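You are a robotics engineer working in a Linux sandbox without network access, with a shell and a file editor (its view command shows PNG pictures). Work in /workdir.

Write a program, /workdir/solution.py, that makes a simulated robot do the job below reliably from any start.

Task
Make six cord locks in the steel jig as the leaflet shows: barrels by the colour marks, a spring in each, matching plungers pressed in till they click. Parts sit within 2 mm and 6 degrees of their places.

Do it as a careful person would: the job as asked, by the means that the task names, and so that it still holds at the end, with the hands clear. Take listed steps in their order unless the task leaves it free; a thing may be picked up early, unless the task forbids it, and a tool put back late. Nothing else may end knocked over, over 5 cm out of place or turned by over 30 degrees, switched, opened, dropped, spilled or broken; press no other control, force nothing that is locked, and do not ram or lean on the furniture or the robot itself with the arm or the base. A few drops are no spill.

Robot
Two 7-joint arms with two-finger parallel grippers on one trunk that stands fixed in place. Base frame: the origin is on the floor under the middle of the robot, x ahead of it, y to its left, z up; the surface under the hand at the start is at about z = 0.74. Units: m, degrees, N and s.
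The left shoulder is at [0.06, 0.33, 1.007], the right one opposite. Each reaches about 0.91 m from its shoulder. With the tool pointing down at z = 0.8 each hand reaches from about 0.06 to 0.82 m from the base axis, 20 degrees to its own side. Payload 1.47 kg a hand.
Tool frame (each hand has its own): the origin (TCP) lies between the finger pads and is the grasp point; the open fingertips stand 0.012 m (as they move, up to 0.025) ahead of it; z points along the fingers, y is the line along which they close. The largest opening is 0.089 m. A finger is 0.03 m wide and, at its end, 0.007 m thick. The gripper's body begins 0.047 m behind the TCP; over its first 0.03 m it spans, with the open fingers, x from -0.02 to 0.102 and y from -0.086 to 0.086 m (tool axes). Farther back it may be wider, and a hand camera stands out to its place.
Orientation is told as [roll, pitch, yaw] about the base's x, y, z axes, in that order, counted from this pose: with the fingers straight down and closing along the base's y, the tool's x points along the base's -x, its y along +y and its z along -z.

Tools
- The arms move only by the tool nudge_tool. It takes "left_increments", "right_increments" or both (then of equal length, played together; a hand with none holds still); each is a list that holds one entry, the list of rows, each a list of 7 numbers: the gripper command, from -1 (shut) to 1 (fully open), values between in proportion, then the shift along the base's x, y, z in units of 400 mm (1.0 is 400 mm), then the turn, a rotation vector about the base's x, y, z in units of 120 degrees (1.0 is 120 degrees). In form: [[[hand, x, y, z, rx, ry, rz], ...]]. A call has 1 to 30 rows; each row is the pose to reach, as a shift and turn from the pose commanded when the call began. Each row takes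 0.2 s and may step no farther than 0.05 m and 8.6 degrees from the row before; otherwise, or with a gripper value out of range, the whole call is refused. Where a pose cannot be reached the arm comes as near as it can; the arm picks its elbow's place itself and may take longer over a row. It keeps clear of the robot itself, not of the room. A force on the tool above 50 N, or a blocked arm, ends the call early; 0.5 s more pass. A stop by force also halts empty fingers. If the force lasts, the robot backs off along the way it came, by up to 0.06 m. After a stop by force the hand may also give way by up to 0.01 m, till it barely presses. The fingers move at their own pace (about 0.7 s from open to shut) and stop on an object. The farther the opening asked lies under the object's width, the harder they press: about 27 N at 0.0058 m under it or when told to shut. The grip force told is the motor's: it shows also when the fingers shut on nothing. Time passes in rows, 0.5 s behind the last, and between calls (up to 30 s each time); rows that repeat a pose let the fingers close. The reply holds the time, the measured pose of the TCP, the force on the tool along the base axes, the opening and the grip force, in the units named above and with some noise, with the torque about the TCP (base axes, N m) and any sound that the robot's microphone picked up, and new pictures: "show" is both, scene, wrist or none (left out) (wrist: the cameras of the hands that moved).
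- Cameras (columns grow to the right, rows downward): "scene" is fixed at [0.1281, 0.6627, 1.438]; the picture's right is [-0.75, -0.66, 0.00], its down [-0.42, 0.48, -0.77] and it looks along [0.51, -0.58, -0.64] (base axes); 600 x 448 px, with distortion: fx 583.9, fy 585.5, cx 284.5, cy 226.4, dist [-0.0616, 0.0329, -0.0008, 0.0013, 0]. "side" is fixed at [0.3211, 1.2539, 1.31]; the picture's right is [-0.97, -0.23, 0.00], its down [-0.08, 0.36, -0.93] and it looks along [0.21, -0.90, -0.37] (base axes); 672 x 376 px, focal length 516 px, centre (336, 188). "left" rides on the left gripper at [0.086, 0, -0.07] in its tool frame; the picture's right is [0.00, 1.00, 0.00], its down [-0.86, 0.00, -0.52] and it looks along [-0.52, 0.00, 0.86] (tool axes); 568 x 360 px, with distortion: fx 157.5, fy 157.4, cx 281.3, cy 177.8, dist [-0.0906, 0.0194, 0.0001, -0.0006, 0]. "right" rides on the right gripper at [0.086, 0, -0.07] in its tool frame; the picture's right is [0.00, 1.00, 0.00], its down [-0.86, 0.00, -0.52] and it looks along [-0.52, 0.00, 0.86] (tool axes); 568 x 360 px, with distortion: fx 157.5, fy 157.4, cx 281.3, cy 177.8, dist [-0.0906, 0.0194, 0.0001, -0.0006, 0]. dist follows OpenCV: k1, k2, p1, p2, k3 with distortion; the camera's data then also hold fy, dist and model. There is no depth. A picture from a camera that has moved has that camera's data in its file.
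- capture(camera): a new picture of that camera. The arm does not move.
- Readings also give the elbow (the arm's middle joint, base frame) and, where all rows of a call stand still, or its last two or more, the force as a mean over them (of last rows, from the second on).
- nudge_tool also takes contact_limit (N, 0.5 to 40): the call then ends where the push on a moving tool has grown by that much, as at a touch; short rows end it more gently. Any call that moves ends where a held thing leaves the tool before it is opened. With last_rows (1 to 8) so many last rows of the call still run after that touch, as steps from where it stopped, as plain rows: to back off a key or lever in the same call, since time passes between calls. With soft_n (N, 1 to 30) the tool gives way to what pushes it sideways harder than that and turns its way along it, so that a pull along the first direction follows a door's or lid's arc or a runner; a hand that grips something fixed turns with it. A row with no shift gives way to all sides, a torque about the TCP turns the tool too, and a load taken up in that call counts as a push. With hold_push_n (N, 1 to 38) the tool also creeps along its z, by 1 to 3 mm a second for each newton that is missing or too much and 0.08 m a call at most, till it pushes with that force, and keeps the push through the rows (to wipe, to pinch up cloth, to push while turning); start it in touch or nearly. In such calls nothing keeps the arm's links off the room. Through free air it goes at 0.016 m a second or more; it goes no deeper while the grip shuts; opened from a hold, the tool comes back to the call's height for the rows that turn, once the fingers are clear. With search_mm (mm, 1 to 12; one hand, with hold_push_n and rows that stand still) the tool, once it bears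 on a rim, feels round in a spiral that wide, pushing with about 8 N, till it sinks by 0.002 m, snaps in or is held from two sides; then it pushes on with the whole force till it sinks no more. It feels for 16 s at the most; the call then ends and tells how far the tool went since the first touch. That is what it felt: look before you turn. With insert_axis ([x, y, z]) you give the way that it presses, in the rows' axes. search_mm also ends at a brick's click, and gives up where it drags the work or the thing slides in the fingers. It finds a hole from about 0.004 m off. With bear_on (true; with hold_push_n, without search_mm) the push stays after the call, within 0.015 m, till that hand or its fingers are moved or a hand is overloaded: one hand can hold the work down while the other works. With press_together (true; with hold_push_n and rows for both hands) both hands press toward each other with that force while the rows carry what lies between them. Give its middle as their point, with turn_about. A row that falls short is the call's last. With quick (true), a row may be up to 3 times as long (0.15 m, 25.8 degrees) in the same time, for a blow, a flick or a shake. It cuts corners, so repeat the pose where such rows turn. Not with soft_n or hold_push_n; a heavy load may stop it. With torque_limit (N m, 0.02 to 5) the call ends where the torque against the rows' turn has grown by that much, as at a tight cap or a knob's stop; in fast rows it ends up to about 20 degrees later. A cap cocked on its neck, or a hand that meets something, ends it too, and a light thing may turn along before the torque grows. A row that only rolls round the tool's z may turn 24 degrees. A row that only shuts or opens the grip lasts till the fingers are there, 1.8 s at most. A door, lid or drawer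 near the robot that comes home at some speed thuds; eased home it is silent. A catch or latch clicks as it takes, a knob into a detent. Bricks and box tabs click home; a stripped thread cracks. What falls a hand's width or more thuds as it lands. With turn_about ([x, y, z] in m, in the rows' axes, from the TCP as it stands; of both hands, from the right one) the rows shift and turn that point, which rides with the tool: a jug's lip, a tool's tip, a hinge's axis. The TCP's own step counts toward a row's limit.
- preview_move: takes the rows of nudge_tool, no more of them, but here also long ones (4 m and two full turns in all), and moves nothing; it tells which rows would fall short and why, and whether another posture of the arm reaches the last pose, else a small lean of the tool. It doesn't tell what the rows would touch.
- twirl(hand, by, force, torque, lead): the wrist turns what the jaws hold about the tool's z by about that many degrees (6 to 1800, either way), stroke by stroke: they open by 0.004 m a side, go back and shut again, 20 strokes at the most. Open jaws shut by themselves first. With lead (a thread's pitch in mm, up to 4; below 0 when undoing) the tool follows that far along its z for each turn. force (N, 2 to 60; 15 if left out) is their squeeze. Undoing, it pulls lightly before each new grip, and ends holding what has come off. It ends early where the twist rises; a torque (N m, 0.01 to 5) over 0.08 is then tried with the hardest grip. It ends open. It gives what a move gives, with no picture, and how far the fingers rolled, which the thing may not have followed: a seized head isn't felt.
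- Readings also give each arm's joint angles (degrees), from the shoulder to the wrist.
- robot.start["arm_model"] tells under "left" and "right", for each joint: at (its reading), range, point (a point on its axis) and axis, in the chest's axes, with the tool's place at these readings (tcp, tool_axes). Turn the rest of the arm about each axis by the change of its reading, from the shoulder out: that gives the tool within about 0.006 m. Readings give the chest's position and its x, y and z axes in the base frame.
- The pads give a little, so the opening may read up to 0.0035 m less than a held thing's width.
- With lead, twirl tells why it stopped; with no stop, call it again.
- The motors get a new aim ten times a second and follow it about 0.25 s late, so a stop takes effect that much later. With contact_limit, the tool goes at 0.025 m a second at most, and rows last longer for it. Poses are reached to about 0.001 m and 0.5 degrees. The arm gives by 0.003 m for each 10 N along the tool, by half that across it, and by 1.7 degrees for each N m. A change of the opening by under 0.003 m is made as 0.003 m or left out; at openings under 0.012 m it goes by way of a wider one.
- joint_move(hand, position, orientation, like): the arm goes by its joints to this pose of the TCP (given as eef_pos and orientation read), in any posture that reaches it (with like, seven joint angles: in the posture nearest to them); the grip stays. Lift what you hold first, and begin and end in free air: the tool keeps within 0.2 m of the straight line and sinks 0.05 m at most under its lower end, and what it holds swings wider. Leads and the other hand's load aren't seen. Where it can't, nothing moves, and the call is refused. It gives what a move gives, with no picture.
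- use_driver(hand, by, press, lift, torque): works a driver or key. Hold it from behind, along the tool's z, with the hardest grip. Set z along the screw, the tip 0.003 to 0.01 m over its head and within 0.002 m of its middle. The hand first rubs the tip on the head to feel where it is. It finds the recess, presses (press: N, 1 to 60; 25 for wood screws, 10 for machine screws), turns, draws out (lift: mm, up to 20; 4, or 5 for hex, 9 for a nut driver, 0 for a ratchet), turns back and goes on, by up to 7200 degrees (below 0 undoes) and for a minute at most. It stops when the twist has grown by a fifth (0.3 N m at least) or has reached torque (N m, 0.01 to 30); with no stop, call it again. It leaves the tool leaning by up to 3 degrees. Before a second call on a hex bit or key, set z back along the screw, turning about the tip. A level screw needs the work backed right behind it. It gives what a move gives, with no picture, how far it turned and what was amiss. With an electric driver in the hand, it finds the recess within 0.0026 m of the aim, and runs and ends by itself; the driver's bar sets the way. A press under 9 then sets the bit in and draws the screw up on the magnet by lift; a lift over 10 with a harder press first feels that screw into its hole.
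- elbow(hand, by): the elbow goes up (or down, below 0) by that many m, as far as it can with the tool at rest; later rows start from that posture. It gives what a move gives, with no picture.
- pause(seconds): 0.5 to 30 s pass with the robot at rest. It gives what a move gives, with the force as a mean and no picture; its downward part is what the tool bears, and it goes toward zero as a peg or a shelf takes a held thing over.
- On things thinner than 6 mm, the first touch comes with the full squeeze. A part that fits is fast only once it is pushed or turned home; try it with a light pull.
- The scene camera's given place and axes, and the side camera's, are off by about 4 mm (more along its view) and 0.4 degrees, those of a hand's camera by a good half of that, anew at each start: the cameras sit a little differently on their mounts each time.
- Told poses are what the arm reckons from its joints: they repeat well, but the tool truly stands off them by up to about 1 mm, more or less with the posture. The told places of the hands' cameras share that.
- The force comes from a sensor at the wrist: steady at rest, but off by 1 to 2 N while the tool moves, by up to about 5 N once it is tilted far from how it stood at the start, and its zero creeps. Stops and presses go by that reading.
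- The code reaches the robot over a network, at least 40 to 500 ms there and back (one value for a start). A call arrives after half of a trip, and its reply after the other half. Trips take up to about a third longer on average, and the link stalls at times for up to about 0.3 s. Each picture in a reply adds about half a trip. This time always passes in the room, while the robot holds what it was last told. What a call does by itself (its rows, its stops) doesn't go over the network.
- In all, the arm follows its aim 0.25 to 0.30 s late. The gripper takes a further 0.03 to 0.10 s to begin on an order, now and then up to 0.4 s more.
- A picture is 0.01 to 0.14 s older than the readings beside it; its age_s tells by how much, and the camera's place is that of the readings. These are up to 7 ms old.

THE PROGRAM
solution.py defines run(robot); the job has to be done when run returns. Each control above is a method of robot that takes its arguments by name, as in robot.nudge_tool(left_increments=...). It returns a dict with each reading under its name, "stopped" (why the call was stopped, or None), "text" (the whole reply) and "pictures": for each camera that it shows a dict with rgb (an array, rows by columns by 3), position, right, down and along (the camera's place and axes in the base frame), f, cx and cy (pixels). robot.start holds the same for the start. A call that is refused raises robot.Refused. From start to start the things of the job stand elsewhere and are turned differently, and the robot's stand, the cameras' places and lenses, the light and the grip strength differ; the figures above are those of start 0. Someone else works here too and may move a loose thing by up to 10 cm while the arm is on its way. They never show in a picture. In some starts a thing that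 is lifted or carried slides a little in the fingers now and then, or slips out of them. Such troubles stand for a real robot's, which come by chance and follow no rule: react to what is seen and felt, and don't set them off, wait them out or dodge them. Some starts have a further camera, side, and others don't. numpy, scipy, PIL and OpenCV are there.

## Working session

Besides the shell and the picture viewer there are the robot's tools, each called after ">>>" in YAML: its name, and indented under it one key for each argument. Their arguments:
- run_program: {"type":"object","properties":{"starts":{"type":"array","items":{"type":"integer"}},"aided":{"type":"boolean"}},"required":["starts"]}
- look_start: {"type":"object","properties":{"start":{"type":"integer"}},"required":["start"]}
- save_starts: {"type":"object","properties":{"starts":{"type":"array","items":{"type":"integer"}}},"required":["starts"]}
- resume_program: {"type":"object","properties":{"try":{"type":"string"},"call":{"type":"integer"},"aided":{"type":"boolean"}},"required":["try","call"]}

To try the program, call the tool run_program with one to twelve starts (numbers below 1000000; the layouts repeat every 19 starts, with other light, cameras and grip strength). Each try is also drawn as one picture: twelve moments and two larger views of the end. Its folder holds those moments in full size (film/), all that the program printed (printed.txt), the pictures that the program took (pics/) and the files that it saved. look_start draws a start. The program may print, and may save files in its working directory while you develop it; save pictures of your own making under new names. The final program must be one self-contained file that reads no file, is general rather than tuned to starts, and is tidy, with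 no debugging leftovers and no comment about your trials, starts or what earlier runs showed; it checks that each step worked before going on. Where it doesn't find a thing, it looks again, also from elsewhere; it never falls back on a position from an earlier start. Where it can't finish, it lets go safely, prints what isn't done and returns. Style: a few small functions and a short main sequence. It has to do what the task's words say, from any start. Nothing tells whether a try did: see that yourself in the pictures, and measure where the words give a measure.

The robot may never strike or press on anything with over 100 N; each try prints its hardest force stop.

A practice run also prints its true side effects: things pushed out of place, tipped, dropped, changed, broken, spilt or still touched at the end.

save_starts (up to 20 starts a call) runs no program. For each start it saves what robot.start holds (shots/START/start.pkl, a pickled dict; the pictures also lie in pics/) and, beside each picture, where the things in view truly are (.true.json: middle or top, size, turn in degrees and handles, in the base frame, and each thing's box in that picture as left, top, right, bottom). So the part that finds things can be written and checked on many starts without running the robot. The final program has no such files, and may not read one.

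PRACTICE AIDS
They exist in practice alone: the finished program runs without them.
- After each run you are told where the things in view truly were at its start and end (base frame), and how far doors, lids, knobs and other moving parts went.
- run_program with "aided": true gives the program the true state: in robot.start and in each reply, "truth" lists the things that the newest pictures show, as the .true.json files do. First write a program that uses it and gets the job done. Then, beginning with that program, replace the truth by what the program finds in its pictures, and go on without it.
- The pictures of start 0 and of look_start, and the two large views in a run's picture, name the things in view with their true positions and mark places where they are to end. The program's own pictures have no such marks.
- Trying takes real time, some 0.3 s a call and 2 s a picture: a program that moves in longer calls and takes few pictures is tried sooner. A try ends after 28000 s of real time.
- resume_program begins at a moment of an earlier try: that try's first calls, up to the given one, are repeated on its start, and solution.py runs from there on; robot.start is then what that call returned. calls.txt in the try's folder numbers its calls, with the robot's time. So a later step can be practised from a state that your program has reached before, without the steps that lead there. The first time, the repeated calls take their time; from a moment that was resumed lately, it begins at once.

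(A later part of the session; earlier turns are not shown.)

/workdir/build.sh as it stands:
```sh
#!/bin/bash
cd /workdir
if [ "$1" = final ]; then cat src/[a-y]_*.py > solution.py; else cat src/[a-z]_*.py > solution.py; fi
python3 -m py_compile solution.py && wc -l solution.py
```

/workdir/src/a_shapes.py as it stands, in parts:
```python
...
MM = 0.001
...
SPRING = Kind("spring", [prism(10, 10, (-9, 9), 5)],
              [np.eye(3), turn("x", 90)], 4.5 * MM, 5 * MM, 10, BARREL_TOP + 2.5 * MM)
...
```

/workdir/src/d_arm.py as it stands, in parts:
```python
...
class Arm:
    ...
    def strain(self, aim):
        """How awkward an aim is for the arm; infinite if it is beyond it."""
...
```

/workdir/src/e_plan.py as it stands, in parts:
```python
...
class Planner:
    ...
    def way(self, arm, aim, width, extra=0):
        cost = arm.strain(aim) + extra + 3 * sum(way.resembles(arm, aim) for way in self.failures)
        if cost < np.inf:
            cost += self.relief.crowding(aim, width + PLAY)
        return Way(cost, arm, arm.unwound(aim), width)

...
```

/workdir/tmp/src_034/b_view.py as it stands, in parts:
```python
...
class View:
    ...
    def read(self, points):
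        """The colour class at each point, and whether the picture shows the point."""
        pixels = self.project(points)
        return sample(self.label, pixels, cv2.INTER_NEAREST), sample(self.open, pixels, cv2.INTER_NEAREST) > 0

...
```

```bash
cd /workdir; cat src/d_arm.py src/e_plan.py
```

```text
# ---------------------------------------------------------------- the arms

OPEN, CRUISE = 0.0888, 0.856
POSTURE, UNWOUND = np.array([[0, 10, 0, 110, 0, 80, 0], [0, -30, 0, 120, 0, 30, 0]], float)


class Trouble(Exception):
    """A step did not go as planned."""


class Arm:
    def __init__(self, robot, side):
        self.robot, self.side, self.sign = robot, side, 1 if side == "left" else -1
        self.shoulder = np.array([0.06, 0.33 * self.sign, 1.007])
        self.home = np.array([0.38, 0.47 * self.sign, 0.96, 0, 0])
        self.reply, self.opening, self.mount, self.clicked = robot.start, OPEN, np.eye(4), False
        self.load, self.tilt = None, 0   # the held part in the tool's frame, and the tilt at which it was taken
        self.straighten()

    def linkage(self, angles):
        """How the tool moves when the joints turn from their first readings to these."""
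        model, motion = self.robot.start["arm_model"][self.side], np.eye(4)
        pivots = np.add(model["point"], self.robot.start["chest position"])
        for pivot, axis, change in zip(pivots, np.array(model["axis"]), np.subtract(angles, model["at"])):
            axes = Rotation.from_rotvec(axis * change, degrees=True).as_matrix()
            motion = motion @ frame(axes, pivot - axes @ pivot)
        return motion

    def swing(self, pose, like):
        """Bring the tool to a pose by the joints, in the posture that is nearest to this one."""
        turned = Rotation.from_matrix(pose[:3, :3] @ np.diag([-1, 1, -1])).as_euler("xyz", degrees=True)
        self.reply = self.robot.joint_move(hand=self.side, position=pose[:3, 3].tolist(), orientation=turned.tolist(),
                                           like=like.tolist())

    def straighten(self):
        """Go home, into the posture that leaves the joints the most room; a wound-up arm first unwinds in steps."""
        try:
            self.swing(tool_pose(self.home), POSTURE)
        except self.robot.Refused:
            first = np.linalg.inv(self.linkage(self.angles)) @ self.tool
            for angles in np.linspace(self.angles, UNWOUND, 7)[1:]:
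                with suppress(self.robot.Refused):
                    self.swing(self.linkage(angles) @ first, angles)
            self.swing(tool_pose(self.home), POSTURE)
        self.aim = self.home.copy()

    @property
    def angles(self):
        return np.array(self.reply[self.side + "_joint angles"])

    @property
    def contorted(self):
        return (abs(self.angles[[0, 2, 4]]) > (75, 75, 115)).any()

    @property
    def tool(self):
        turned = Rotation.from_euler("xyz", self.reply[self.side + "_orientation"], degrees=True).as_matrix()
        return frame(turned @ np.diag([-1, 1, -1]), self.reply[self.side + "_eef_pos"])

    @property
    def width(self):
        return self.reply[self.side + "_width"]

    @property
    def held(self):
        """The part in the fingers, where it now is."""
        return replace(self.load, pose=self.tool @ self.load.pose)

    def unwound(self, aim):
        """The same aim, with its heading counted from the arm's outward direction."""
        outward = bearing(aim[:3] - self.shoulder)
        return np.array([*aim[:3], outward + wrapped(aim[3] - outward), aim[4]])

    def strain(self, aim):
        """How awkward an aim is for the arm; infinite if it is beyond it."""
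        along = tool_pose(aim)[:3, 2]
        wrist = aim[:3] - 0.2468 * along - self.shoulder
        stretch = np.hypot(wrist @ along, np.linalg.norm(np.cross(wrist, along)) - 0.076)
        twist, across = abs(wrapped(aim[3] - bearing(aim[:3] - self.shoulder))), -self.sign * aim[1]
        on_trunk = -self.sign * wrist[1] - wrist[0] > 0.29
        if not 0.2 < stretch < 0.636 or twist > 135 or across > 0.25 or on_trunk or not -31 <= aim[4] <= 61:
            return np.inf
        return abs(aim[4]) / 20 + (twist / 100) ** 2 + max(stretch - 0.6, 0) / 0.025 + max(across, 0) / 0.1

    def send(self, shifts, turns, **options):
        grip = np.full((len(shifts), 1), self.opening / OPEN * 2 - 1)
        rows = np.hstack([grip, shifts / 0.4, turns / 120]).tolist()
        self.reply = self.robot.nudge_tool(**{self.side + "_increments": [rows]}, **options)
        place, self.clicked = self.tool[:3, 3], self.clicked or "snap" in self.reply["text"]
        self.aim = np.append(place + (self.aim[:3] + shifts[-1] - place).clip(-0.0006, 0.0006), self.aim[3:])

    def go(self, *aims):
        """Move through these aims in straight lines."""
        steps = [self.aim]
        for aim in aims:
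            way = aim - steps[-1]
            count = np.ceil(max(np.linalg.norm(way[:3]) / 0.04, abs(way[3:]).sum() / 7, 1e-3))
            steps += list(np.linspace(steps[-1], aim, int(count) + 1)[1:])
        for batch in np.array_split(steps[1:] + steps[-1:], len(steps) // 22 + 1):
            turns = Rotation.from_matrix([tool_pose(aim)[:3, :3] @ self.tool[:3, :3].T for aim in batch])
            self.send(batch[:, :3] - self.aim[:3], turns.as_rotvec(degrees=True))
            axis = self.tool[:3, 0]
            self.aim[3:] = batch[-1, 3] + wrapped(bearing(axis) - batch[-1, 3]), np.degrees(np.arcsin(axis[2]))
            if self.reply["stopped"]:
                raise Trouble("the move was stopped: " + self.reply["stopped"])
        if not np.allclose(self.tool, tool_pose(aims[-1]), atol=(0.04, 0.04, 0.04, 0.003)):
            raise Trouble("the hand fell short of its aim")

    def shift(self, vector, pace=0.02, **options):
        """Move by so much as the hand stands, in steps no longer than the pace."""
        shifts = np.linspace(np.zeros(3), vector, int(min(np.linalg.norm(vector) / pace + 2, 30)))[1:]
        self.send(shifts, 0 * shifts, **options)

    def rise(self, height):
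        self.shift(height * UP)

    def push(self, height, force, pace):
        """Go straight down to this height, or till the hand meets this force; how far above it the hand ends."""
        self.shift((height - self.aim[2]) * UP, pace, contact_limit=force)
        return self.aim[2] - height

    def lower(self, height, pace):
        """Go down gently; an early touch counts only if it is felt twice."""
        short = self.push(height, 4, pace)
        return short if short < 5 * MM else self.push(height, 4, pace)

    def feel(self, height):
        """Feel round for the hole under the held part and push it in; how far above this height the hand ends."""
        self.send(np.zeros((3, 3)), np.zeros((3, 3)), hold_push_n=9, search_mm=5, insert_axis=[0, 0, -1])
        return self.aim[2] - height

    def grip(self, opening):
        self.opening = opening
        self.send(np.zeros((3, 3)), np.zeros((3, 3)))

    def look(self):
        picture = self.robot.capture(camera=self.side)["pictures"][self.side]
        return View(picture, self.tool, self.width, self.mount)


# ---------------------------------------------------------------- choosing grips

PLAY = 9 * MM
TILTS = range(-10, 61, 10)


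class Relief:
    """The heights of the things on the table, to keep a hand off them."""

    def __init__(self, heights, solids):
        for solid in solids:
            heights = np.where(footprint(solid), np.maximum(heights, np.float32(solid[:, 2].max())), heights)
        self.tight, self.roomy = cv2.dilate(heights, disc(1)), cv2.dilate(heights, disc(3))

    def crowding(self, aim, opening):
        """Nothing where the hand has room, something where it has little, infinite where it would touch."""
        points = apply(tool_pose(aim), np.vstack(fingers(round(opening, 3)) + [BODY] + [WRIST] * int(aim[4] > 35)))
        if (lookup(self.tight, points) > points[:, 2]).any():
            return np.inf
        return 2.0 * (lookup(self.roomy, points) > points[:, 2]).any()


def headings(part):
    """The headings at which level jaws lie flat against the part."""
    if part.kind is SPRING and part.upright:
        return list(range(0, 360, 15))
    return [bearing(axis) + side for axis in part.pose[:3, :3].T if abs(axis[2]) < 0.3 for side in (90, -90)]


def faced(part, heading):
    """A spring has no top: count as its top the upper end, or the one that points away from this heading."""
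    if part.kind is SPRING and part.pose[:3, 2] @ (turn("z", heading)[:, 0] - 2 * UP) > 0:
        return part.reversed
    return part


def pinch(part, heading, tilt, edgewise=False):
    """The aim at which the pads hold the part, if need be with their very edge, and its width between them."""
    points, axes = apply(part.pose, part.kind.points), tool_pose((0, 0, 0, heading, tilt))[:3, :3]
    across, end = points @ axes[:, 1], faced(part, heading).top
    spot = part.place + (UP if part.kind is BARREL and end[2] < -0.7 else end) * part.kind.grip
    spot += axes[:, 1] * ((across.max() + across.min()) / 2 - spot @ axes[:, 1])
    depth, (sine, _, cosine) = min(spot[2] - points[:, 2].min() - 1.5 * MM, part.kind.depth), abs(axes[2])
    inset = 1.5 * MM if edgewise else depth / (sine + cosine)
    on_pad = (np.sign(tilt) * (inset - 15 * MM), 0, reach_of_tips(np.ptp(across)) - (depth - inset * sine) / cosine)
    return aim_for(on_pad, spot, heading, tilt), np.ptp(across)


def aim_for(riding, point, heading, tilt):
    """The aim that brings a point that rides with the tool to this point."""
    return np.array([*(point - tool_pose((0, 0, 0, heading, tilt))[:3, :3] @ riding), heading, tilt])


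def in_hand(part, aim):
    return replace(part, pose=np.linalg.inv(tool_pose(aim)) @ faced(part, aim[3]).pose, surface=-np.inf)


@dataclass(eq=False)
class Way:
    """A way to stand over something of this width with a hand."""
    cost: float
    arm: Arm
    aim: np.ndarray
    width: float
    edgewise: bool = False

    def resembles(self, arm, aim):
        return (arm is self.arm and apart(aim, self.aim) < 0.03
                and abs(wrapped(aim[3] - self.aim[3])) < 40 and abs(aim[4] - self.aim[4]) < 15)


def cheapest(ways):
    return min((way for way in ways if way and way.cost < np.inf), key=lambda way: way.cost, default=None)


class Planner:
    """Weighs the ways to take one part and to put it somewhere; a way like one that has failed costs more."""

    def __init__(self, relief, failures):
        self.relief, self.failures = relief, failures

    def way(self, arm, aim, width, extra=0):
        cost = arm.strain(aim) + extra + 3 * sum(way.resembles(arm, aim) for way in self.failures)
        if cost < np.inf:
            cost += self.relief.crowding(aim, width + PLAY)
        return Way(cost, arm, arm.unwound(aim), width)

    def grip(self, arms, part, put):
        """The way to take the part that costs least, together with the way that put finds to put it down."""
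        ways, best = [], None
        for heading, tilt, edgewise in product(headings(part), TILTS, (False, True)):
            aim, width = pinch(part, heading, tilt, edgewise)
            ways += [replace(self.way(arm, aim, width, 6 * edgewise), edgewise=edgewise) for arm in arms]
        for way in sorted(ways, key=lambda way: way.cost):
            if way.cost >= (best.cost if best else np.inf):
                break
            then = put(way.arm, in_hand(part, way.aim), way.width, way.aim[4])
            best = cheapest([best, then and replace(way, cost=way.cost + then.cost)])
        return best

    def into(self, jig, pocket, arm, load, width, tilt):
        """The best way to bring an upright part to its place in the jig.

        A spring jams unless it is let go in the middle of the oblong bore, so the jaws should close along that.
        """
        middle = np.append(jig.pocket(pocket)[:2], load.kind.seat)
        if load.kind is SPRING:
            turns = [(angle, 4 * abs(np.cos(np.radians(angle)))) for angle in range(0, 360, 30)]
        else:
            turns = [(angle + 90 * (width > 22 * MM), 0) for angle in (0, 180)]
        return cheapest(self.way(arm, aim_for(load.place, middle, bearing(jig.pose[:, 0]) + angle, tilt), width, extra)
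                        for angle, extra in turns)

    def upon(self, arms, jig, pocket):
        """The best way to stand on a plunger in the jig with the lowest edge of the shut fingertips."""
        top, ways = np.append(jig.pocket(pocket)[:2], PLUNGER.seat + 14 * MM), []
        for arm, angle, tilt in product(arms, range(0, 360, 90), range(0, 61, 10)):
            edge = (-15 * MM * np.sign(tilt), 0, reach_of_tips(0))
            aim = aim_for(edge, top, bearing(jig.pose[:, 0]) + angle, tilt)
            ways.append(self.way(arm, aim, 0, tilt / 20 + 0.7 * (apart(aim, arm.aim) > 0.15)))
        return cheapest(ways)

    def around(self, arms, part, lean):
        """The best way to close the jaws on a part in the jig, along its lean if that can be done."""
        return cheapest(self.way(arm, *pinch(part, heading, tilt), 3 * abs(np.cos(np.radians(heading - bearing(lean)))))
                        for arm, heading, tilt in product(arms, headings(part), range(0, 31, 10)))

    def onto(self, spots, arm, load, width, tilt):
        """The best way to set a part down on one of these spots: upright, or else a step nearer to that."""
        up = tool_pose((0, 0, 0, 0, tilt))[:3, :3] @ load.top
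        lean, slack = np.degrees(np.arctan2(up[0], up[2])), load.kind.lean
        if up[2] < -0.7:
            swings = [(80, 5), (-80, 5), (60, 6), (-60, 6)]
        elif abs(up[1]) > 0.7:
            swings = [(0, 12)]
        else:
            swings = [(lean, 0), (lean - np.sign(lean) * slack, 1.5)] + [(0, 12)] * int(abs(lean) > 60)
        ways = []
        for (swing, extra), heading, spot in product(swings, range(0, 360, 45), spots):
            axes = tool_pose((0, 0, 0, heading, tilt + swing))[:3, :3]
            pose = resting(load.kind, axes @ load.pose[:3, :3], spot, TABLE)
            aim = aim_for(load.place, pose[:3, 3], heading, tilt + swing)
            drop = max(TABLE + 1.5 * MM - aim[2] - (fingers(round(width, 3))[0] @ axes[2]).min(), 0)
            if drop < (5 * MM if extra < 5 else 15 * MM):
                ways.append(self.way(arm, raised(aim, drop), width, extra + drop / 0.003 + 2 * axes[0] @ load.top))
        return cheapest(ways)
```

```bash
cd /workdir; cat src/f_job.py src/z_debug.py
```

```text
# ---------------------------------------------------------------- the workplace

MIDDLE = (0.45, 0.03)


class Bench:
    """The two arms, and what is known of the things on the table."""

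    def __init__(self, robot):
        self.arms = [Arm(robot, "right"), Arm(robot, "left")]
        self.jig, self.board, self.parts, self.heights = None, [], [], np.full(CELLS, TABLE, np.float32)
        self.progress = [0] * len(POCKETS)   # how many of the stages each pocket is through
        self.locked = [False] * len(POCKETS)
        self.presses, self.leans, self.checked = [0] * len(POCKETS), {}, set()
        self.attempt, self.failures, self.surveyed = None, [], False
        self.troubles = self.detours = 0     # both since the last part went in

    def fitted(self, kind, pocket):
        """A part as it sits in this pocket."""
        middle = {BARREL: BARREL.seat, SPRING: BARREL_TOP - 19 * MM, PLUNGER: PLUNGER.seat - MM}[kind]
        pose = frame(self.jig.pose[:3, :3], np.append(self.jig.pocket(pocket)[:2], middle))
        return Part(kind, self.colour_for(kind, pocket), pose, JIG_TOP)

    def colour_for(self, kind, pocket):
        return WIRE if kind is SPRING else self.jig.colours[pocket]

    def lock(self, pocket):
        return [self.fitted(kind, pocket) for kind in STAGES[:self.progress[pocket]]]

    def locks(self):
        return [solid for pocket in range(len(POCKETS)) for part in self.lock(pocket) for solid in part.solids]

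    def fixtures(self):
        return [apply(self.jig.pose, JIG)] + self.board + self.locks() if self.jig else []

    def solids(self, without=None):
        return self.fixtures() + [solid for part in self.parts if part is not without for solid in part.solids]

    def relief(self, without=None):
        return Relief(self.heights, self.solids(without))

    def planner(self, without=None):
        return Planner(self.relief(without), self.failures)

    def floors_at(self, point):
        """The levels on which a part can rest at this point."""
        if any(lookup(~grown(~footprint(board), 3), point) for board in self.board):
            return SLOT_FLOOR, BOARD_TOP
        return (JIG_TOP, POCKET_FLOOR) if lookup(footprint(apply(self.jig.pose, JIG)), point) else (TABLE,)

    def spots(self):
        """A few clear places that both arms reach."""
        room = cv2.distanceTransform(np.uint8(self.relief().tight < TABLE + MM), cv2.DIST_L2, 3) * CELL
        places = box(range(360, 561, 20), range(-160, 261, 20), [0])
        chosen = []
        for place in sorted(places, key=lambda p: 0.2 * apart(p, MIDDLE) - min(lookup(room, p), 0.09)):
            if lookup(room, place) > 0.03 and all(apart(place, other) > 0.07 for other in chosen):
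                chosen.append(place)
        return chosen[:3]

    def travel(self, arm, aim):
        """Bring a hand over an aim and down to it, with the other hand out of the way."""
        for other in self.arms:
            if other is not arm and apart(other.aim, other.home) > 0.01:
                self.park(other)
        relief = self.relief()
        route = [raised(end, max(CRUISE - end[2], 0)) for end in (arm.aim, aim)]
        if any(relief.crowding(step, arm.opening) for step in np.linspace(*route, 12)[1:-1]):
            route[1:1] = [np.array([min(end[0], 0.58), *end[1:]]) for end in route]
        arm.go(*route, aim)

    def park(self, arm):
        """Bring a hand home, or as near to it as its posture lets it, and straighten the arm."""
        try:
            self.travel(arm, arm.home)
        except Trouble:
            if arm.reply["stopped"] or arm.aim[2] < CRUISE:
                raise
        arm.straighten()

    def photograph(self, arm):
        """Four pictures over this arm's half of the table; after trouble from somewhat other places."""
        if arm.contorted:
            self.park(arm)
        views, arm.opening = [], OPEN
        aside = np.random.uniform(-0.04, 0.04, 2) * (self.troubles > 0)
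        near, far = (0.21, 0.47) if arm.sign > 0 else (-0.03, -0.27)
        for x, y, tilt in ((0.4, far, 10), (0.64, far, 30), (0.64, near, 30), (0.4, near, 10)):
            self.travel(arm, np.array([x - abs(aside[0]), y + aside[1], 0.87, 0, tilt]))
            views.append(arm.look())
        arm.mount = arm.mount @ mount_error(views)
        return [View(*view.shot, arm.mount) for view in views]

    def survey(self):
        """Find the jig, the board, the loose parts and all that is in the way."""
        views = self.photograph(self.arms[0]) + self.photograph(self.arms[1])
        jig = find_jig(views)
        if jig is None:
            raise Trouble("the jig isn't to be seen")
        self.jig, self.board, self.parts = jig, find_board(views), [part for part in self.parts if part.jammed]
        hidden = self.locks() + [apply(jig.pose, mark) for mark in MARKS] + [part.solids[0] for part in self.parts]
        bulk = opened(clutter(views, self.fixtures()) > TABLE + MM, disc(7)) > 0
        self.parts += find_parts(views, COLOURS, self.floors_at, hidden, ~grown(~bulk, 10))
        bulk = opened(clutter(views, self.solids()) > TABLE + MM, disc(5)) > 0
        self.parts += find_parts(views, [WIRE], self.floors_at, hidden, grown(bulk, 1) | footprint(apply(jig.pose, JIG)))
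        self.heights, self.surveyed = clutter(views, self.solids()), True

    def finished(self):
        return (min(self.progress) == len(STAGES) and len(self.checked) == len(POCKETS)
                and not self.unpressed() and not self.leans)

    def unpressed(self):
        return [pocket for pocket, count in enumerate(self.progress)
                if count == len(STAGES) and not self.locked[pocket] and self.presses[pocket] < 2]


# ---------------------------------------------------------------- the steps

def lookout(arm, aim, point, relief):
    """An aim like this one from which the camera looks down on the point past the fingers; or else one over it."""
    height = CRUISE - (0 if arm.load else 0.014)
    for tilt, swing in product((min(aim[4], 10), 20, 30), (0, 30, -30, 60, -60, 90, -90, 120, -120)):
        trial = aim_for(CAMERA, point, aim[3] + swing, tilt)
        trial = arm.unwound(raised(trial, height - trial[2]))
        if arm.strain(trial) < np.inf and relief.crowding(trial, arm.opening) < np.inf:
            return trial
    return raised(aim, height - aim[2])


def choose(bench, kind):
    """The next part to take, the way to take it, and its pocket; None for a pocket means a clear spot."""
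    def rank(part):
        failures = sum(apart(way.aim, part.place) < 0.02 for way in bench.failures)
        return failures, part.quality < (0.62 if kind is SPRING else 0.75), not part.upright, apart(part.place, bench.jig.pose[:, 3])

    pockets = [i for i, count in enumerate(bench.progress) if count == STAGES.index(kind)]
    colours = [bench.colour_for(kind, pocket) for pocket in pockets]
    wanted = sorted((part for part in bench.parts if part.kind is kind and part.colour in colours), key=rank)
    near = [part.place for part in wanted] + [bench.jig.pocket(pocket) for pocket in pockets]
    blocking = [part for part in bench.parts if part not in wanted and any(apart(part.place, p) < 0.04 for p in near)]
    spots = bench.spots()
    for part in wanted + blocking * bool(wanted):
        planner, handy = bench.planner(part), apart(part.place, MIDDLE) < 0.17
        for pocket, colour in zip(pockets, colours) if part in wanted and part.upright else ():
            free = all(apart(other.place, bench.jig.pocket(pocket)) > 0.024 or other is part or other.kind is SPRING
                       for other in bench.parts)
            way = free and part.colour == colour and planner.grip(bench.arms, part, partial(planner.into, bench.jig, pocket))
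            if way and (way.cost < 8 or handy):
                return part, way, pocket
        way = planner.grip(bench.arms, part, partial(planner.onto, spots))
        if way:
            return part, way, None
    return None


def examine(bench, part, way):
    """Look at a part from straight above and at a slant, ending over its grip; the part as it is seen from there."""
    arm, bench.attempt = way.arm, way
    if arm.contorted:
        bench.park(arm)
    arm.opening = way.width + PLAY
    behind = way.aim + (*turn("z", way.aim[3])[:2, 0] * -0.09, CRUISE - way.aim[2], 0, 0)
    steep = way.aim[4] > 30 and arm.strain(behind) < np.inf
    bench.travel(arm, behind if steep else lookout(arm, way.aim, part.place, bench.relief()))
    views = [arm.look()]
    bench.travel(arm, raised(way.aim, 0.03))
    views.append(arm.look())
    for chosen in (views, views[1:], views[:1]):
        seen = identify(chosen, part.colour, part.place, bench.floors_at(part.place), part)
        if convincing(seen):
            seen.examined, seen.jammed, bench.parts[bench.parts.index(part)] = True, part.jammed, seen
            return seen
        if seen and seen.quality < 0.1:
            break
    bench.parts.remove(part)
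    raise Trouble(f"the {part.kind.name} isn't where it seemed to be")


def reconsider(bench, kind):
    """Look closely at a part that has the colour of a missing one but was taken for another kind."""
    colours = [bench.colour_for(kind, i) for i, count in enumerate(bench.progress) if count == STAGES.index(kind)]
    for part in sorted(bench.parts, key=lambda part: part.quality):
        if part.colour in colours and not part.examined:
            planner = bench.planner(part)
            way = planner.grip(bench.arms, part, partial(planner.onto, bench.spots()))
            if way:
                part.kind = kind
                return examine(bench, part, way)
    raise Trouble(f"no {kind.name} is in sight that a hand can take")


def take(bench, part, way):
    """Lift a part; False if from close by it turns out to need another grip."""
    arm, (heading, tilt), seen = way.arm, way.aim[3:], examine(bench, part, way)
    turned = min((wrapped(other - heading) for other in headings(seen)), key=abs)
    aim, width = pinch(seen, heading + turned, tilt, way.edgewise)
    now, before = faced(seen, heading).top, faced(part, heading).top
    if seen.kind is not part.kind or now @ before < 0.9 or abs(now[2] - before[2]) > 0.1 or abs(turned) > 20:
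        return False
    arm.go(np.array([*aim[:2], arm.aim[2], *aim[3:]]))
    if arm.lower(aim[2], 0.005) > 3 * MM:
        raise Trouble(f"the fingers met something on the way down to the {part.kind.name}")
    arm.grip(0)
    shut = arm.width
    if not width - 4.5 * MM < shut < width + 1.5 * MM:
        arm.grip(width + PLAY)
        raise Trouble(f"the fingers shut to {shut / MM:.1f} mm on the {part.kind.name}")
    arm.load, arm.tilt = in_hand(seen, aim), tilt
    arm.load.pose[[0, 2], 3] = apply(np.linalg.inv(arm.tool), seen.place)[[0, 2]]
    bench.parts.remove(seen)
    arm.rise(0.03)
    return True


def check_grip(arm):
    if arm.width < 5 * MM:
        raise Trouble(f"the {arm.load.kind.name} has slipped out of the fingers")


def let_go(arm):
    arm.grip(arm.width + PLAY)
    arm.load = None
    arm.rise(0.03)


def clear_spot(bench, arm):
    """The aim at which the held part rests on a clear spot."""
    check_grip(arm)
    way = bench.attempt = bench.planner().onto(bench.spots(), arm, arm.load, arm.width, arm.tilt)
    if way is None:
        raise Trouble("there is no clear spot to set the part down")
    return way.aim


def set_down(bench, arm):
    """Put the held part on a clear spot, upright if that can be done."""
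    aim = clear_spot(bench, arm)
    bench.travel(arm, raised(aim, 0.03))
    check_grip(arm)
    arm.lower(aim[2] - 1 * MM, 0.003)
    part = replace(arm.held, surface=TABLE, examined=False)
    let_go(arm)
    bench.parts.append(part)


def pour(bench, arm):
    """Turn the held barrel's mouth down close over the table, so that its spring slides out."""
    aim = raised(clear_spot(bench, arm), 0.015)
    bench.travel(arm, np.append(aim[:4], arm.tilt))
    arm.go(aim)
    arm.rise(0.015)
    bench.parts.append(Part(SPRING, WIRE, resting(SPRING, np.eye(3), arm.held.place, TABLE)))
    arm.load.jammed = bench.surveyed = False


def inspect(bench, arm, aim, pocket):
    """Look down on a pocket: find the jig afresh, and note how far its lock has come and what is amiss with it."""
    bench.travel(arm, lookout(arm, aim, bench.jig.pocket(pocket), bench.relief()))
    view = arm.look()
    jig = bench.jig.seen_in([view])
    if jig is None:
        raise Trouble("the jig is no longer where it was")
    bench.jig, pose = jig, frame(jig.pose[:3, :3], jig.pocket(pocket))
    count = contents(view, pose, jig.colours[pocket])
    bench.progress[pocket] = count and max(bench.progress[pocket], 1)
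    lean = lean_of(view, pose, bench.lock(pocket)) if count else np.zeros(3)
    if np.linalg.norm(lean) > 2.5 * MM:
        bench.leans[pocket] = lean
        raise Trouble(f"the barrel leans in pocket {pocket + 1}")
    if count == 2 and not shows_ring(view, pose):
        bench.progress[pocket] = 0
        bench.parts.append(replace(bench.fitted(BARREL, pocket), jammed=True))
        raise Trouble(f"the spring has jammed in pocket {pocket + 1}")
    bench.progress[pocket], bench.locked[pocket] = count, bench.locked[pocket] and count == len(STAGES)
    return count


def line_up(bench, arm, aim, pocket):
    """From close over a barrel, the aim that has it in the middle between the jaws."""
    barrel, jaws = bench.fitted(BARREL, pocket), arm.tool[:3, 1]
    pose, agreed = refine([arm.look()], barrel.model, barrel.pose, (2, 2, 0.01, 0.01, 0.01, 1), (4, 3, 2.5))
    aim = aim + (*jaws * ((pose[:3, 3] - barrel.place) @ jaws) * (agreed > 15), 0, 0)
    arm.go(raised(aim, 0.02))
    return aim


def sink(arm, aim, long_way):
    """Lower the held part into its hole, feeling for that if it lands on the rim."""
    kind = arm.load.kind
    beyond, rim = {BARREL: (3 * MM, 2 * MM), SPRING: (1 * MM, 2 * MM), PLUNGER: (3 * MM, 9 * MM)}[kind]
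    short = arm.lower(aim[2] - beyond, 0.002) - beyond
    for _ in range(2):
        short = arm.feel(aim[2]) if short > rim else short
    if short > 3.5 * MM:
        raise Trouble(f"the {kind.name} stops {short / MM:.1f} mm short of its seat")
    astray = (aim - arm.aim)[:3] @ long_way
    if kind is SPRING and abs(astray) > 0.7 * MM:
        arm.shift(astray * long_way)


def insert(bench, arm, pocket):
    """Bring the held part to its place in the jig and let it go there."""
    check_grip(arm)
    kind, yaw = arm.load.kind, bearing(bench.jig.pose[:, 0])
    way = bench.attempt = bench.planner().into(bench.jig, pocket, arm, arm.load, arm.width, arm.tilt)
    if way is None:
        raise Trouble("the pocket can't be reached with this grip")
    if inspect(bench, arm, way.aim, pocket) != STAGES.index(kind):
        raise Trouble(f"pocket {pocket + 1} isn't ready for its {kind.name}")
    heading = way.aim[3] + wrapped(bearing(bench.jig.pose[:, 0]) - yaw)
    aim = aim_for(arm.load.place, np.append(bench.jig.pocket(pocket)[:2], kind.seat), heading, arm.tilt)
    bench.travel(arm, raised(aim, 0.022))
    aim = aim if kind is BARREL else line_up(bench, arm, aim, pocket)
    check_grip(arm)
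    arm.clicked = False
    sink(arm, aim, bench.jig.pose[:3, 0])
    bench.progress[pocket], bench.locked[pocket] = STAGES.index(kind) + 1, kind is PLUNGER and arm.clicked
    let_go(arm)
    if inspect(bench, arm, aim, pocket) <= STAGES.index(kind):
        raise Trouble(f"the {kind.name} isn't to be seen in pocket {pocket + 1}")
    bench.failures = [way for way in bench.failures if apart(way.aim, aim) > 0.03]
    bench.detours = bench.troubles = 0


def reseat(bench, pocket):
    """Pinch the top of a lock that leans, and draw it over the middle of its pocket."""
    lean, top = bench.leans.pop(pocket), bench.lock(pocket)[2 * (bench.progress[pocket] == len(STAGES))]
    way = bench.attempt = bench.planner().around(bench.arms, top, lean)
    if way is None:
        raise Trouble(f"no hand can straighten the lock in pocket {pocket + 1}")
    arm = way.arm
    arm.opening = way.width + 1.5 * PLAY
    bench.travel(arm, way.aim + (*lean[:2], 0.03, 0, 0))
    arm.lower(way.aim[2] + 4 * MM, 0.003)
    arm.grip(0)
    arm.shift((way.aim - arm.aim)[:3] * (1, 1, 0), 0.002, contact_limit=8)
    let_go(arm)
    inspect(bench, arm, way.aim, pocket)


def review(bench, pocket):
    """Have a last look at a finished lock."""
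    bench.checked.add(pocket)
    way = bench.planner().upon(bench.arms, bench.jig, pocket)
    if way and inspect(bench, way.arm, way.aim, pocket) != len(STAGES):
        raise Trouble(f"the lock in pocket {pocket + 1} isn't whole")


def press(bench, pocket):
    """Press a plunger in with the shut fingertips till it clicks."""
    bench.presses[pocket] += 1
    way = bench.attempt = bench.planner().upon(bench.arms, bench.jig, pocket)
    if way is None:
        raise Trouble(f"no hand can press the plunger in pocket {pocket + 1}")
    arm = way.arm
    arm.opening, arm.clicked = 0, False
    bench.travel(arm, raised(way.aim, 0.03))
    arm.grip(0)
    for force in (22, 30, 38):
        arm.go(raised(way.aim, 0.006))
        arm.push(way.aim[2] - force * 0.8 * MM - 0.004, force, 0.002)
        arm.rise(0.04)
        bench.locked[pocket] = arm.clicked
        if arm.clicked:
            return
    raise Trouble(f"the plunger in pocket {pocket + 1} doesn't click")


def advance(bench):
    """Do the next thing that the earliest unfinished stage needs."""
    if not bench.surveyed:
        clear_hands(bench)
        bench.survey()
    if bench.leans:
        return reseat(bench, min(bench.leans))
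    if bench.unpressed():
        return press(bench, bench.unpressed()[0])
    if min(bench.progress) == len(STAGES):
        return review(bench, min(set(range(len(POCKETS))) - bench.checked))
    kind, bench.detours = STAGES[min(bench.progress)], bench.detours + 1
    if bench.detours > 7:
        raise Trouble(f"no {kind.name} gets any nearer to the jig")
    plan = choose(bench, kind)
    if plan is None:
        return reconsider(bench, kind)
    part, way, pocket = plan
    if not take(bench, part, way):
        return
    if pocket is not None:
        return insert(bench, way.arm, pocket)
    if part.jammed and abs(part.top[2]) < 0.7:
        pour(bench, way.arm)
    set_down(bench, way.arm)


def clear_hands(bench):
    """Raise both hands and set down what they hold."""
    for arm in bench.arms:
        if arm.opening == 0 and not arm.load:
            arm.grip(arm.width + PLAY)
        arm.rise(max(CRUISE - arm.aim[2], 0))
        if arm.load and arm.contorted:
            bench.park(arm)
        if arm.load and arm.width > 5 * MM:
            set_down(bench, arm)
        arm.load = None


def withdraw(bench):
    clear_hands(bench)
    for arm in bench.arms:
        bench.travel(arm, arm.home)


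def tried(robot, bench, step):
    """Whether a step went well; if not, its way is shunned and the table is to be surveyed anew."""
    try:
        step(bench)
    except (Trouble, robot.Refused) as trouble:
        print("Trouble:", trouble)
        bench.failures += [bench.attempt] * (bench.attempt is not None)
        bench.attempt, bench.troubles, bench.detours, bench.surveyed = None, bench.troubles + 1, 0, False
        return False
    return True


def report(bench):
    for pocket, count in enumerate(bench.progress):
        if count < len(STAGES):
            print(f"Not done: pocket {pocket + 1} lacks its", ", ".join(kind.name for kind in STAGES[count:]))
        elif not bench.locked[pocket]:
            print(f"Not done: the plunger in pocket {pocket + 1} has not clicked")
    print(sum(bench.locked), "of", len(POCKETS), "cord locks are made.")


def run(robot):
    bench = Bench(robot)
    for _ in range(150):
        if bench.troubles > 10 or bench.finished():
            break
        tried(robot, bench, advance)
    any(tried(robot, bench, withdraw) for _ in range(4))
    report(bench)


# ======== development logging (not part of the final program)
import pickle as _pk, time as _tm, traceback as _tb
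_LOG = open("log.txt", "w")
_S = dict(n=0, truth=None, t0=_tm.time(), view=0)
def _log(*a):
    print(f"[{_S['n']}]", *a, file=_LOG, flush=True)
def _mm(p): return np.round(np.asarray(p)[:3] * 1000, 1).tolist()
def _aim(a): return _mm(a) + np.round(a[3:]).tolist()
def _part(p): return "None" if p is None else f"{p.kind.name}{p.colour}@{_mm(p.place)} up={np.round(p.pose[:3,2],2).tolist()} yaw={bearing(p.pose[:,0]):.0f}"
def _true(p, kind=None):
    T = [t for t in _S["truth"] or [] if (kind or "l") in t["name"] and "jig" not in t["name"]]
    if not T: return ""
    t = min(T, key=lambda t: np.linalg.norm(np.array(t["centre"]) - p))
    return f"TRUE {t['name'][:4]}{t['name'][-7:]} d={_mm(np.array(t['centre']) - p)} yaw={t['yaw']} tilt={t['tilt']}"
class _Robot:
    def __init__(s, r): s.r, s.Refused, s.start = r, r.Refused, r.start
    def __getattr__(s, name):
        def f(**k):
            _S["n"] += 1
            t = _tm.time(); r = getattr(s.r, name)(**k); _S[name] = _S.get(name, 0) + _tm.time() - t
            if r.get("truth"): _S["truth"] = r["truth"]
            extra = [l[:150] for l in r["text"].split("\n") if not l.startswith(("left_", "right_", "chest", "time_s", "truth", "picture")) and l.strip()
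                     and "changed by as much" not in l and "joints allow" not in l]
            if extra and name != "capture": _log("   reply:", extra)
            return r
        return f
_look = Arm.look
def _l(self):
    r = self.robot.capture(camera=self.side); pic = r["pictures"][self.side]
    meta = dict(pic={k: v for k, v in pic.items() if k != "rgb"}, tool=self.tool, w=self.width, mount=self.mount, side=self.side, truth=r.get("truth"),
                load=None if not self.load else (self.load.kind.name, self.load.colour, self.load.pose), png=cv2.imencode(".png", pic["rgb"])[1])
    _pk.dump(meta, open(f"v{_S['n']:04d}.pkl", "wb"))
    if self.load and r.get("truth"): _log("   in hand", _true(self.held.place, self.load.kind.name), "w", round(self.width * 1000, 1))
    return View(pic, self.tool, self.width, self.mount)
Arm.look = _l
def _wrap(owner, name, after):
    old = getattr(owner, name) if owner else globals()[name]
    def new(*a, **k):
        r = old(*a, **k); after(r, *a, **k); return r
    setattr(owner, name, new) if owner else globals().__setitem__(name, new)
def _survey(r, b):
    _log("survey jig", _mm(b.jig.pose[:, 3]), round(bearing(b.jig.pose[:, 0]), 1), b.jig.colours, "board", len(b.board), "progress", b.progress,
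         {k.name: sum(p.kind is k for p in b.parts) for k in STAGES}, "mounts", [_mm(a.mount[:, 3]) for a in b.arms])
    _log("   ", "; ".join(f"{p.kind.name[0]}{p.colour}{'' if p.upright else 'L'}({p.place[0]*1000:.0f},{p.place[1]*1000:.0f})" for p in b.parts))
    cv2.imwrite(f"h{_S['n']:04d}.png", np.uint8(np.sqrt((b.relief().tight - TABLE).clip(0) / 0.3) * 255)[::-1, ::-1])
_wrap(Bench, "survey", _survey)
_wrap(None, "choose", lambda r, b, k: _log("CHOOSE", *(["nothing"] if r is None else [_part(r[0]), f"q={r[0].quality:.2f}", r[1].arm.side, _aim(r[1].aim), f"cost {r[1].cost:.1f} pocket", r[2]])))
_wrap(Arm, "go", lambda r, a, *aims: _log("   go", a.side[0], _aim(a.aim), "J", np.round(a.reply[a.side + "_joint angles"]).astype(int).tolist()))
_go = Arm.go
def _g(a, *aims):
    start = _aim(a.aim), a.reply[a.side + "_joint angles"]
    try: _go(a, *aims)
    except Trouble:
        _log("   GO FAILED", a.side, start, "->", [_aim(x) for x in aims], "at", _aim(a.aim), a.reply[a.side + "_orientation"], a.reply[a.side + "_joint angles"], a.reply["text"][-300:].replace("\n", "|")); raise
Arm.go = _g
_wrap(None, "lean_of", lambda r, v, p, lock: np.linalg.norm(r) > 0.0015 and _log("   lean", _mm(r)))
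_wrap(None, "line_up", lambda r, b, a, aim, i: _log("   line_up", _mm(r - aim)))
_wrap(Arm, "straighten", lambda r, a: _log("   straighten", a.side[0], "J", np.round(a.reply[a.side + "_joint angles"]).astype(int).tolist()))
_wrap(Arm, "feel", lambda r, a, h: _log(f"   feel short={r*1000:.1f}", _aim(a.aim)))
_wrap(None, "identify", lambda r, views, *a, **k: len(views) <= 3 and _log("   seen", _part(r), f"q={r.quality:.2f} " + _true(r.place, r.kind.name) if r else ""))
_wrap(Arm, "push", lambda r, a, h, f, p: _log(f"   lower f={f} short={r*1000:.1f}", _aim(a.aim), "F", a.reply[a.side + "_force"], "stop" if a.reply["stopped"] else "", "w", round(a.width * 1000, 1)))
_wrap(None, "inspect", lambda r, b, a, aim, i: _log("   inspect", i, "->", r, _true(b.fitted(STAGES[r - 1], i).place, STAGES[r - 1].name) if r and not a.load else ""))
_print = print
def print(*a, **k):
    if "file" not in k: _log(*a); a = (f"[{_S['n']}]",) + tuple(str(x)[:110] for x in a)
    _print(*a, **k)
_run = run
def run(robot):
    try: _run(_Robot(robot))
    except Exception: _log(_tb.format_exc()); raise
    print("calls", _S["n"], "real s", round(_tm.time() - _S["t0"]), "moves", round(_S["nudge_tool"]), "pics", round(_S["capture"]))
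```

```bash
cd /workdir; cat tmp/ed.py; python3 - <<'E'
import re
p='src/f_job.py'; s=open(p).read()
a="    steep = way.aim[4] > 30 and arm.strain(behind) < np.inf\n"
assert a in s
s=s.replace(a,"    steep = way.aim[4] > 30 and part.kind is not SPRING and arm.strain(behind) < np.inf\n")
a="    if short > 3.5 * MM:\n"
assert a in s
s=s.replace(a,"    if short > max(rim, 3.5 * MM):\n")
open(p,'w').write(s)
E
rm -f tmp/dv.pkl; df -h /workdir | tail -1; ./build.sh; ls runs | tail -20; cat lg.sh
```

```text
def sub(f,a,b,n=1):
    f='/workdir/src/'+f+('' if f.endswith('.py') else '.py'); s=open(f).read(); assert s.count(a)>=1,(f,a); open(f,'w').write(s.replace(a,b) if n==0 else s.replace(a,b,n))
def between(f,a,b,new):
    f='/workdir/src/'+f+('' if f.endswith('.py') else '.py'); s=open(f).read(); i=s.index(a); j=s.index(b,i) if b else len(s); open(f,'w').write(s[:i]+new+s[j:])
/dev/vda        252G  4.3G   77G   6% /
1441 solution.py
021_start27
021_start4
022_start2
023_start2
024_start2
025_start2
026_start2
027_start2
028_start2
029_start2
030_start2
031_start2
032_start2
033_start2
034_start2
035_start1
035_start12
035_start5
035_start8
036_start2
#!/bin/bash
# lg.sh run from to [width] [exclude regexp]
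awk -F'[][]' -v a=$2 -v b=$3 '$2>=a && $2<=b' $(ls -d /workdir/runs/$1* | head -1)/log.txt | grep -v "^\[[0-9]*\]     [bsp][0-9]" | grep -Ev "${5:- go }" | sed 's/\.0\b//g; s/, /,/g; s/   */ /g' | cut -c1-${4:-170}
```

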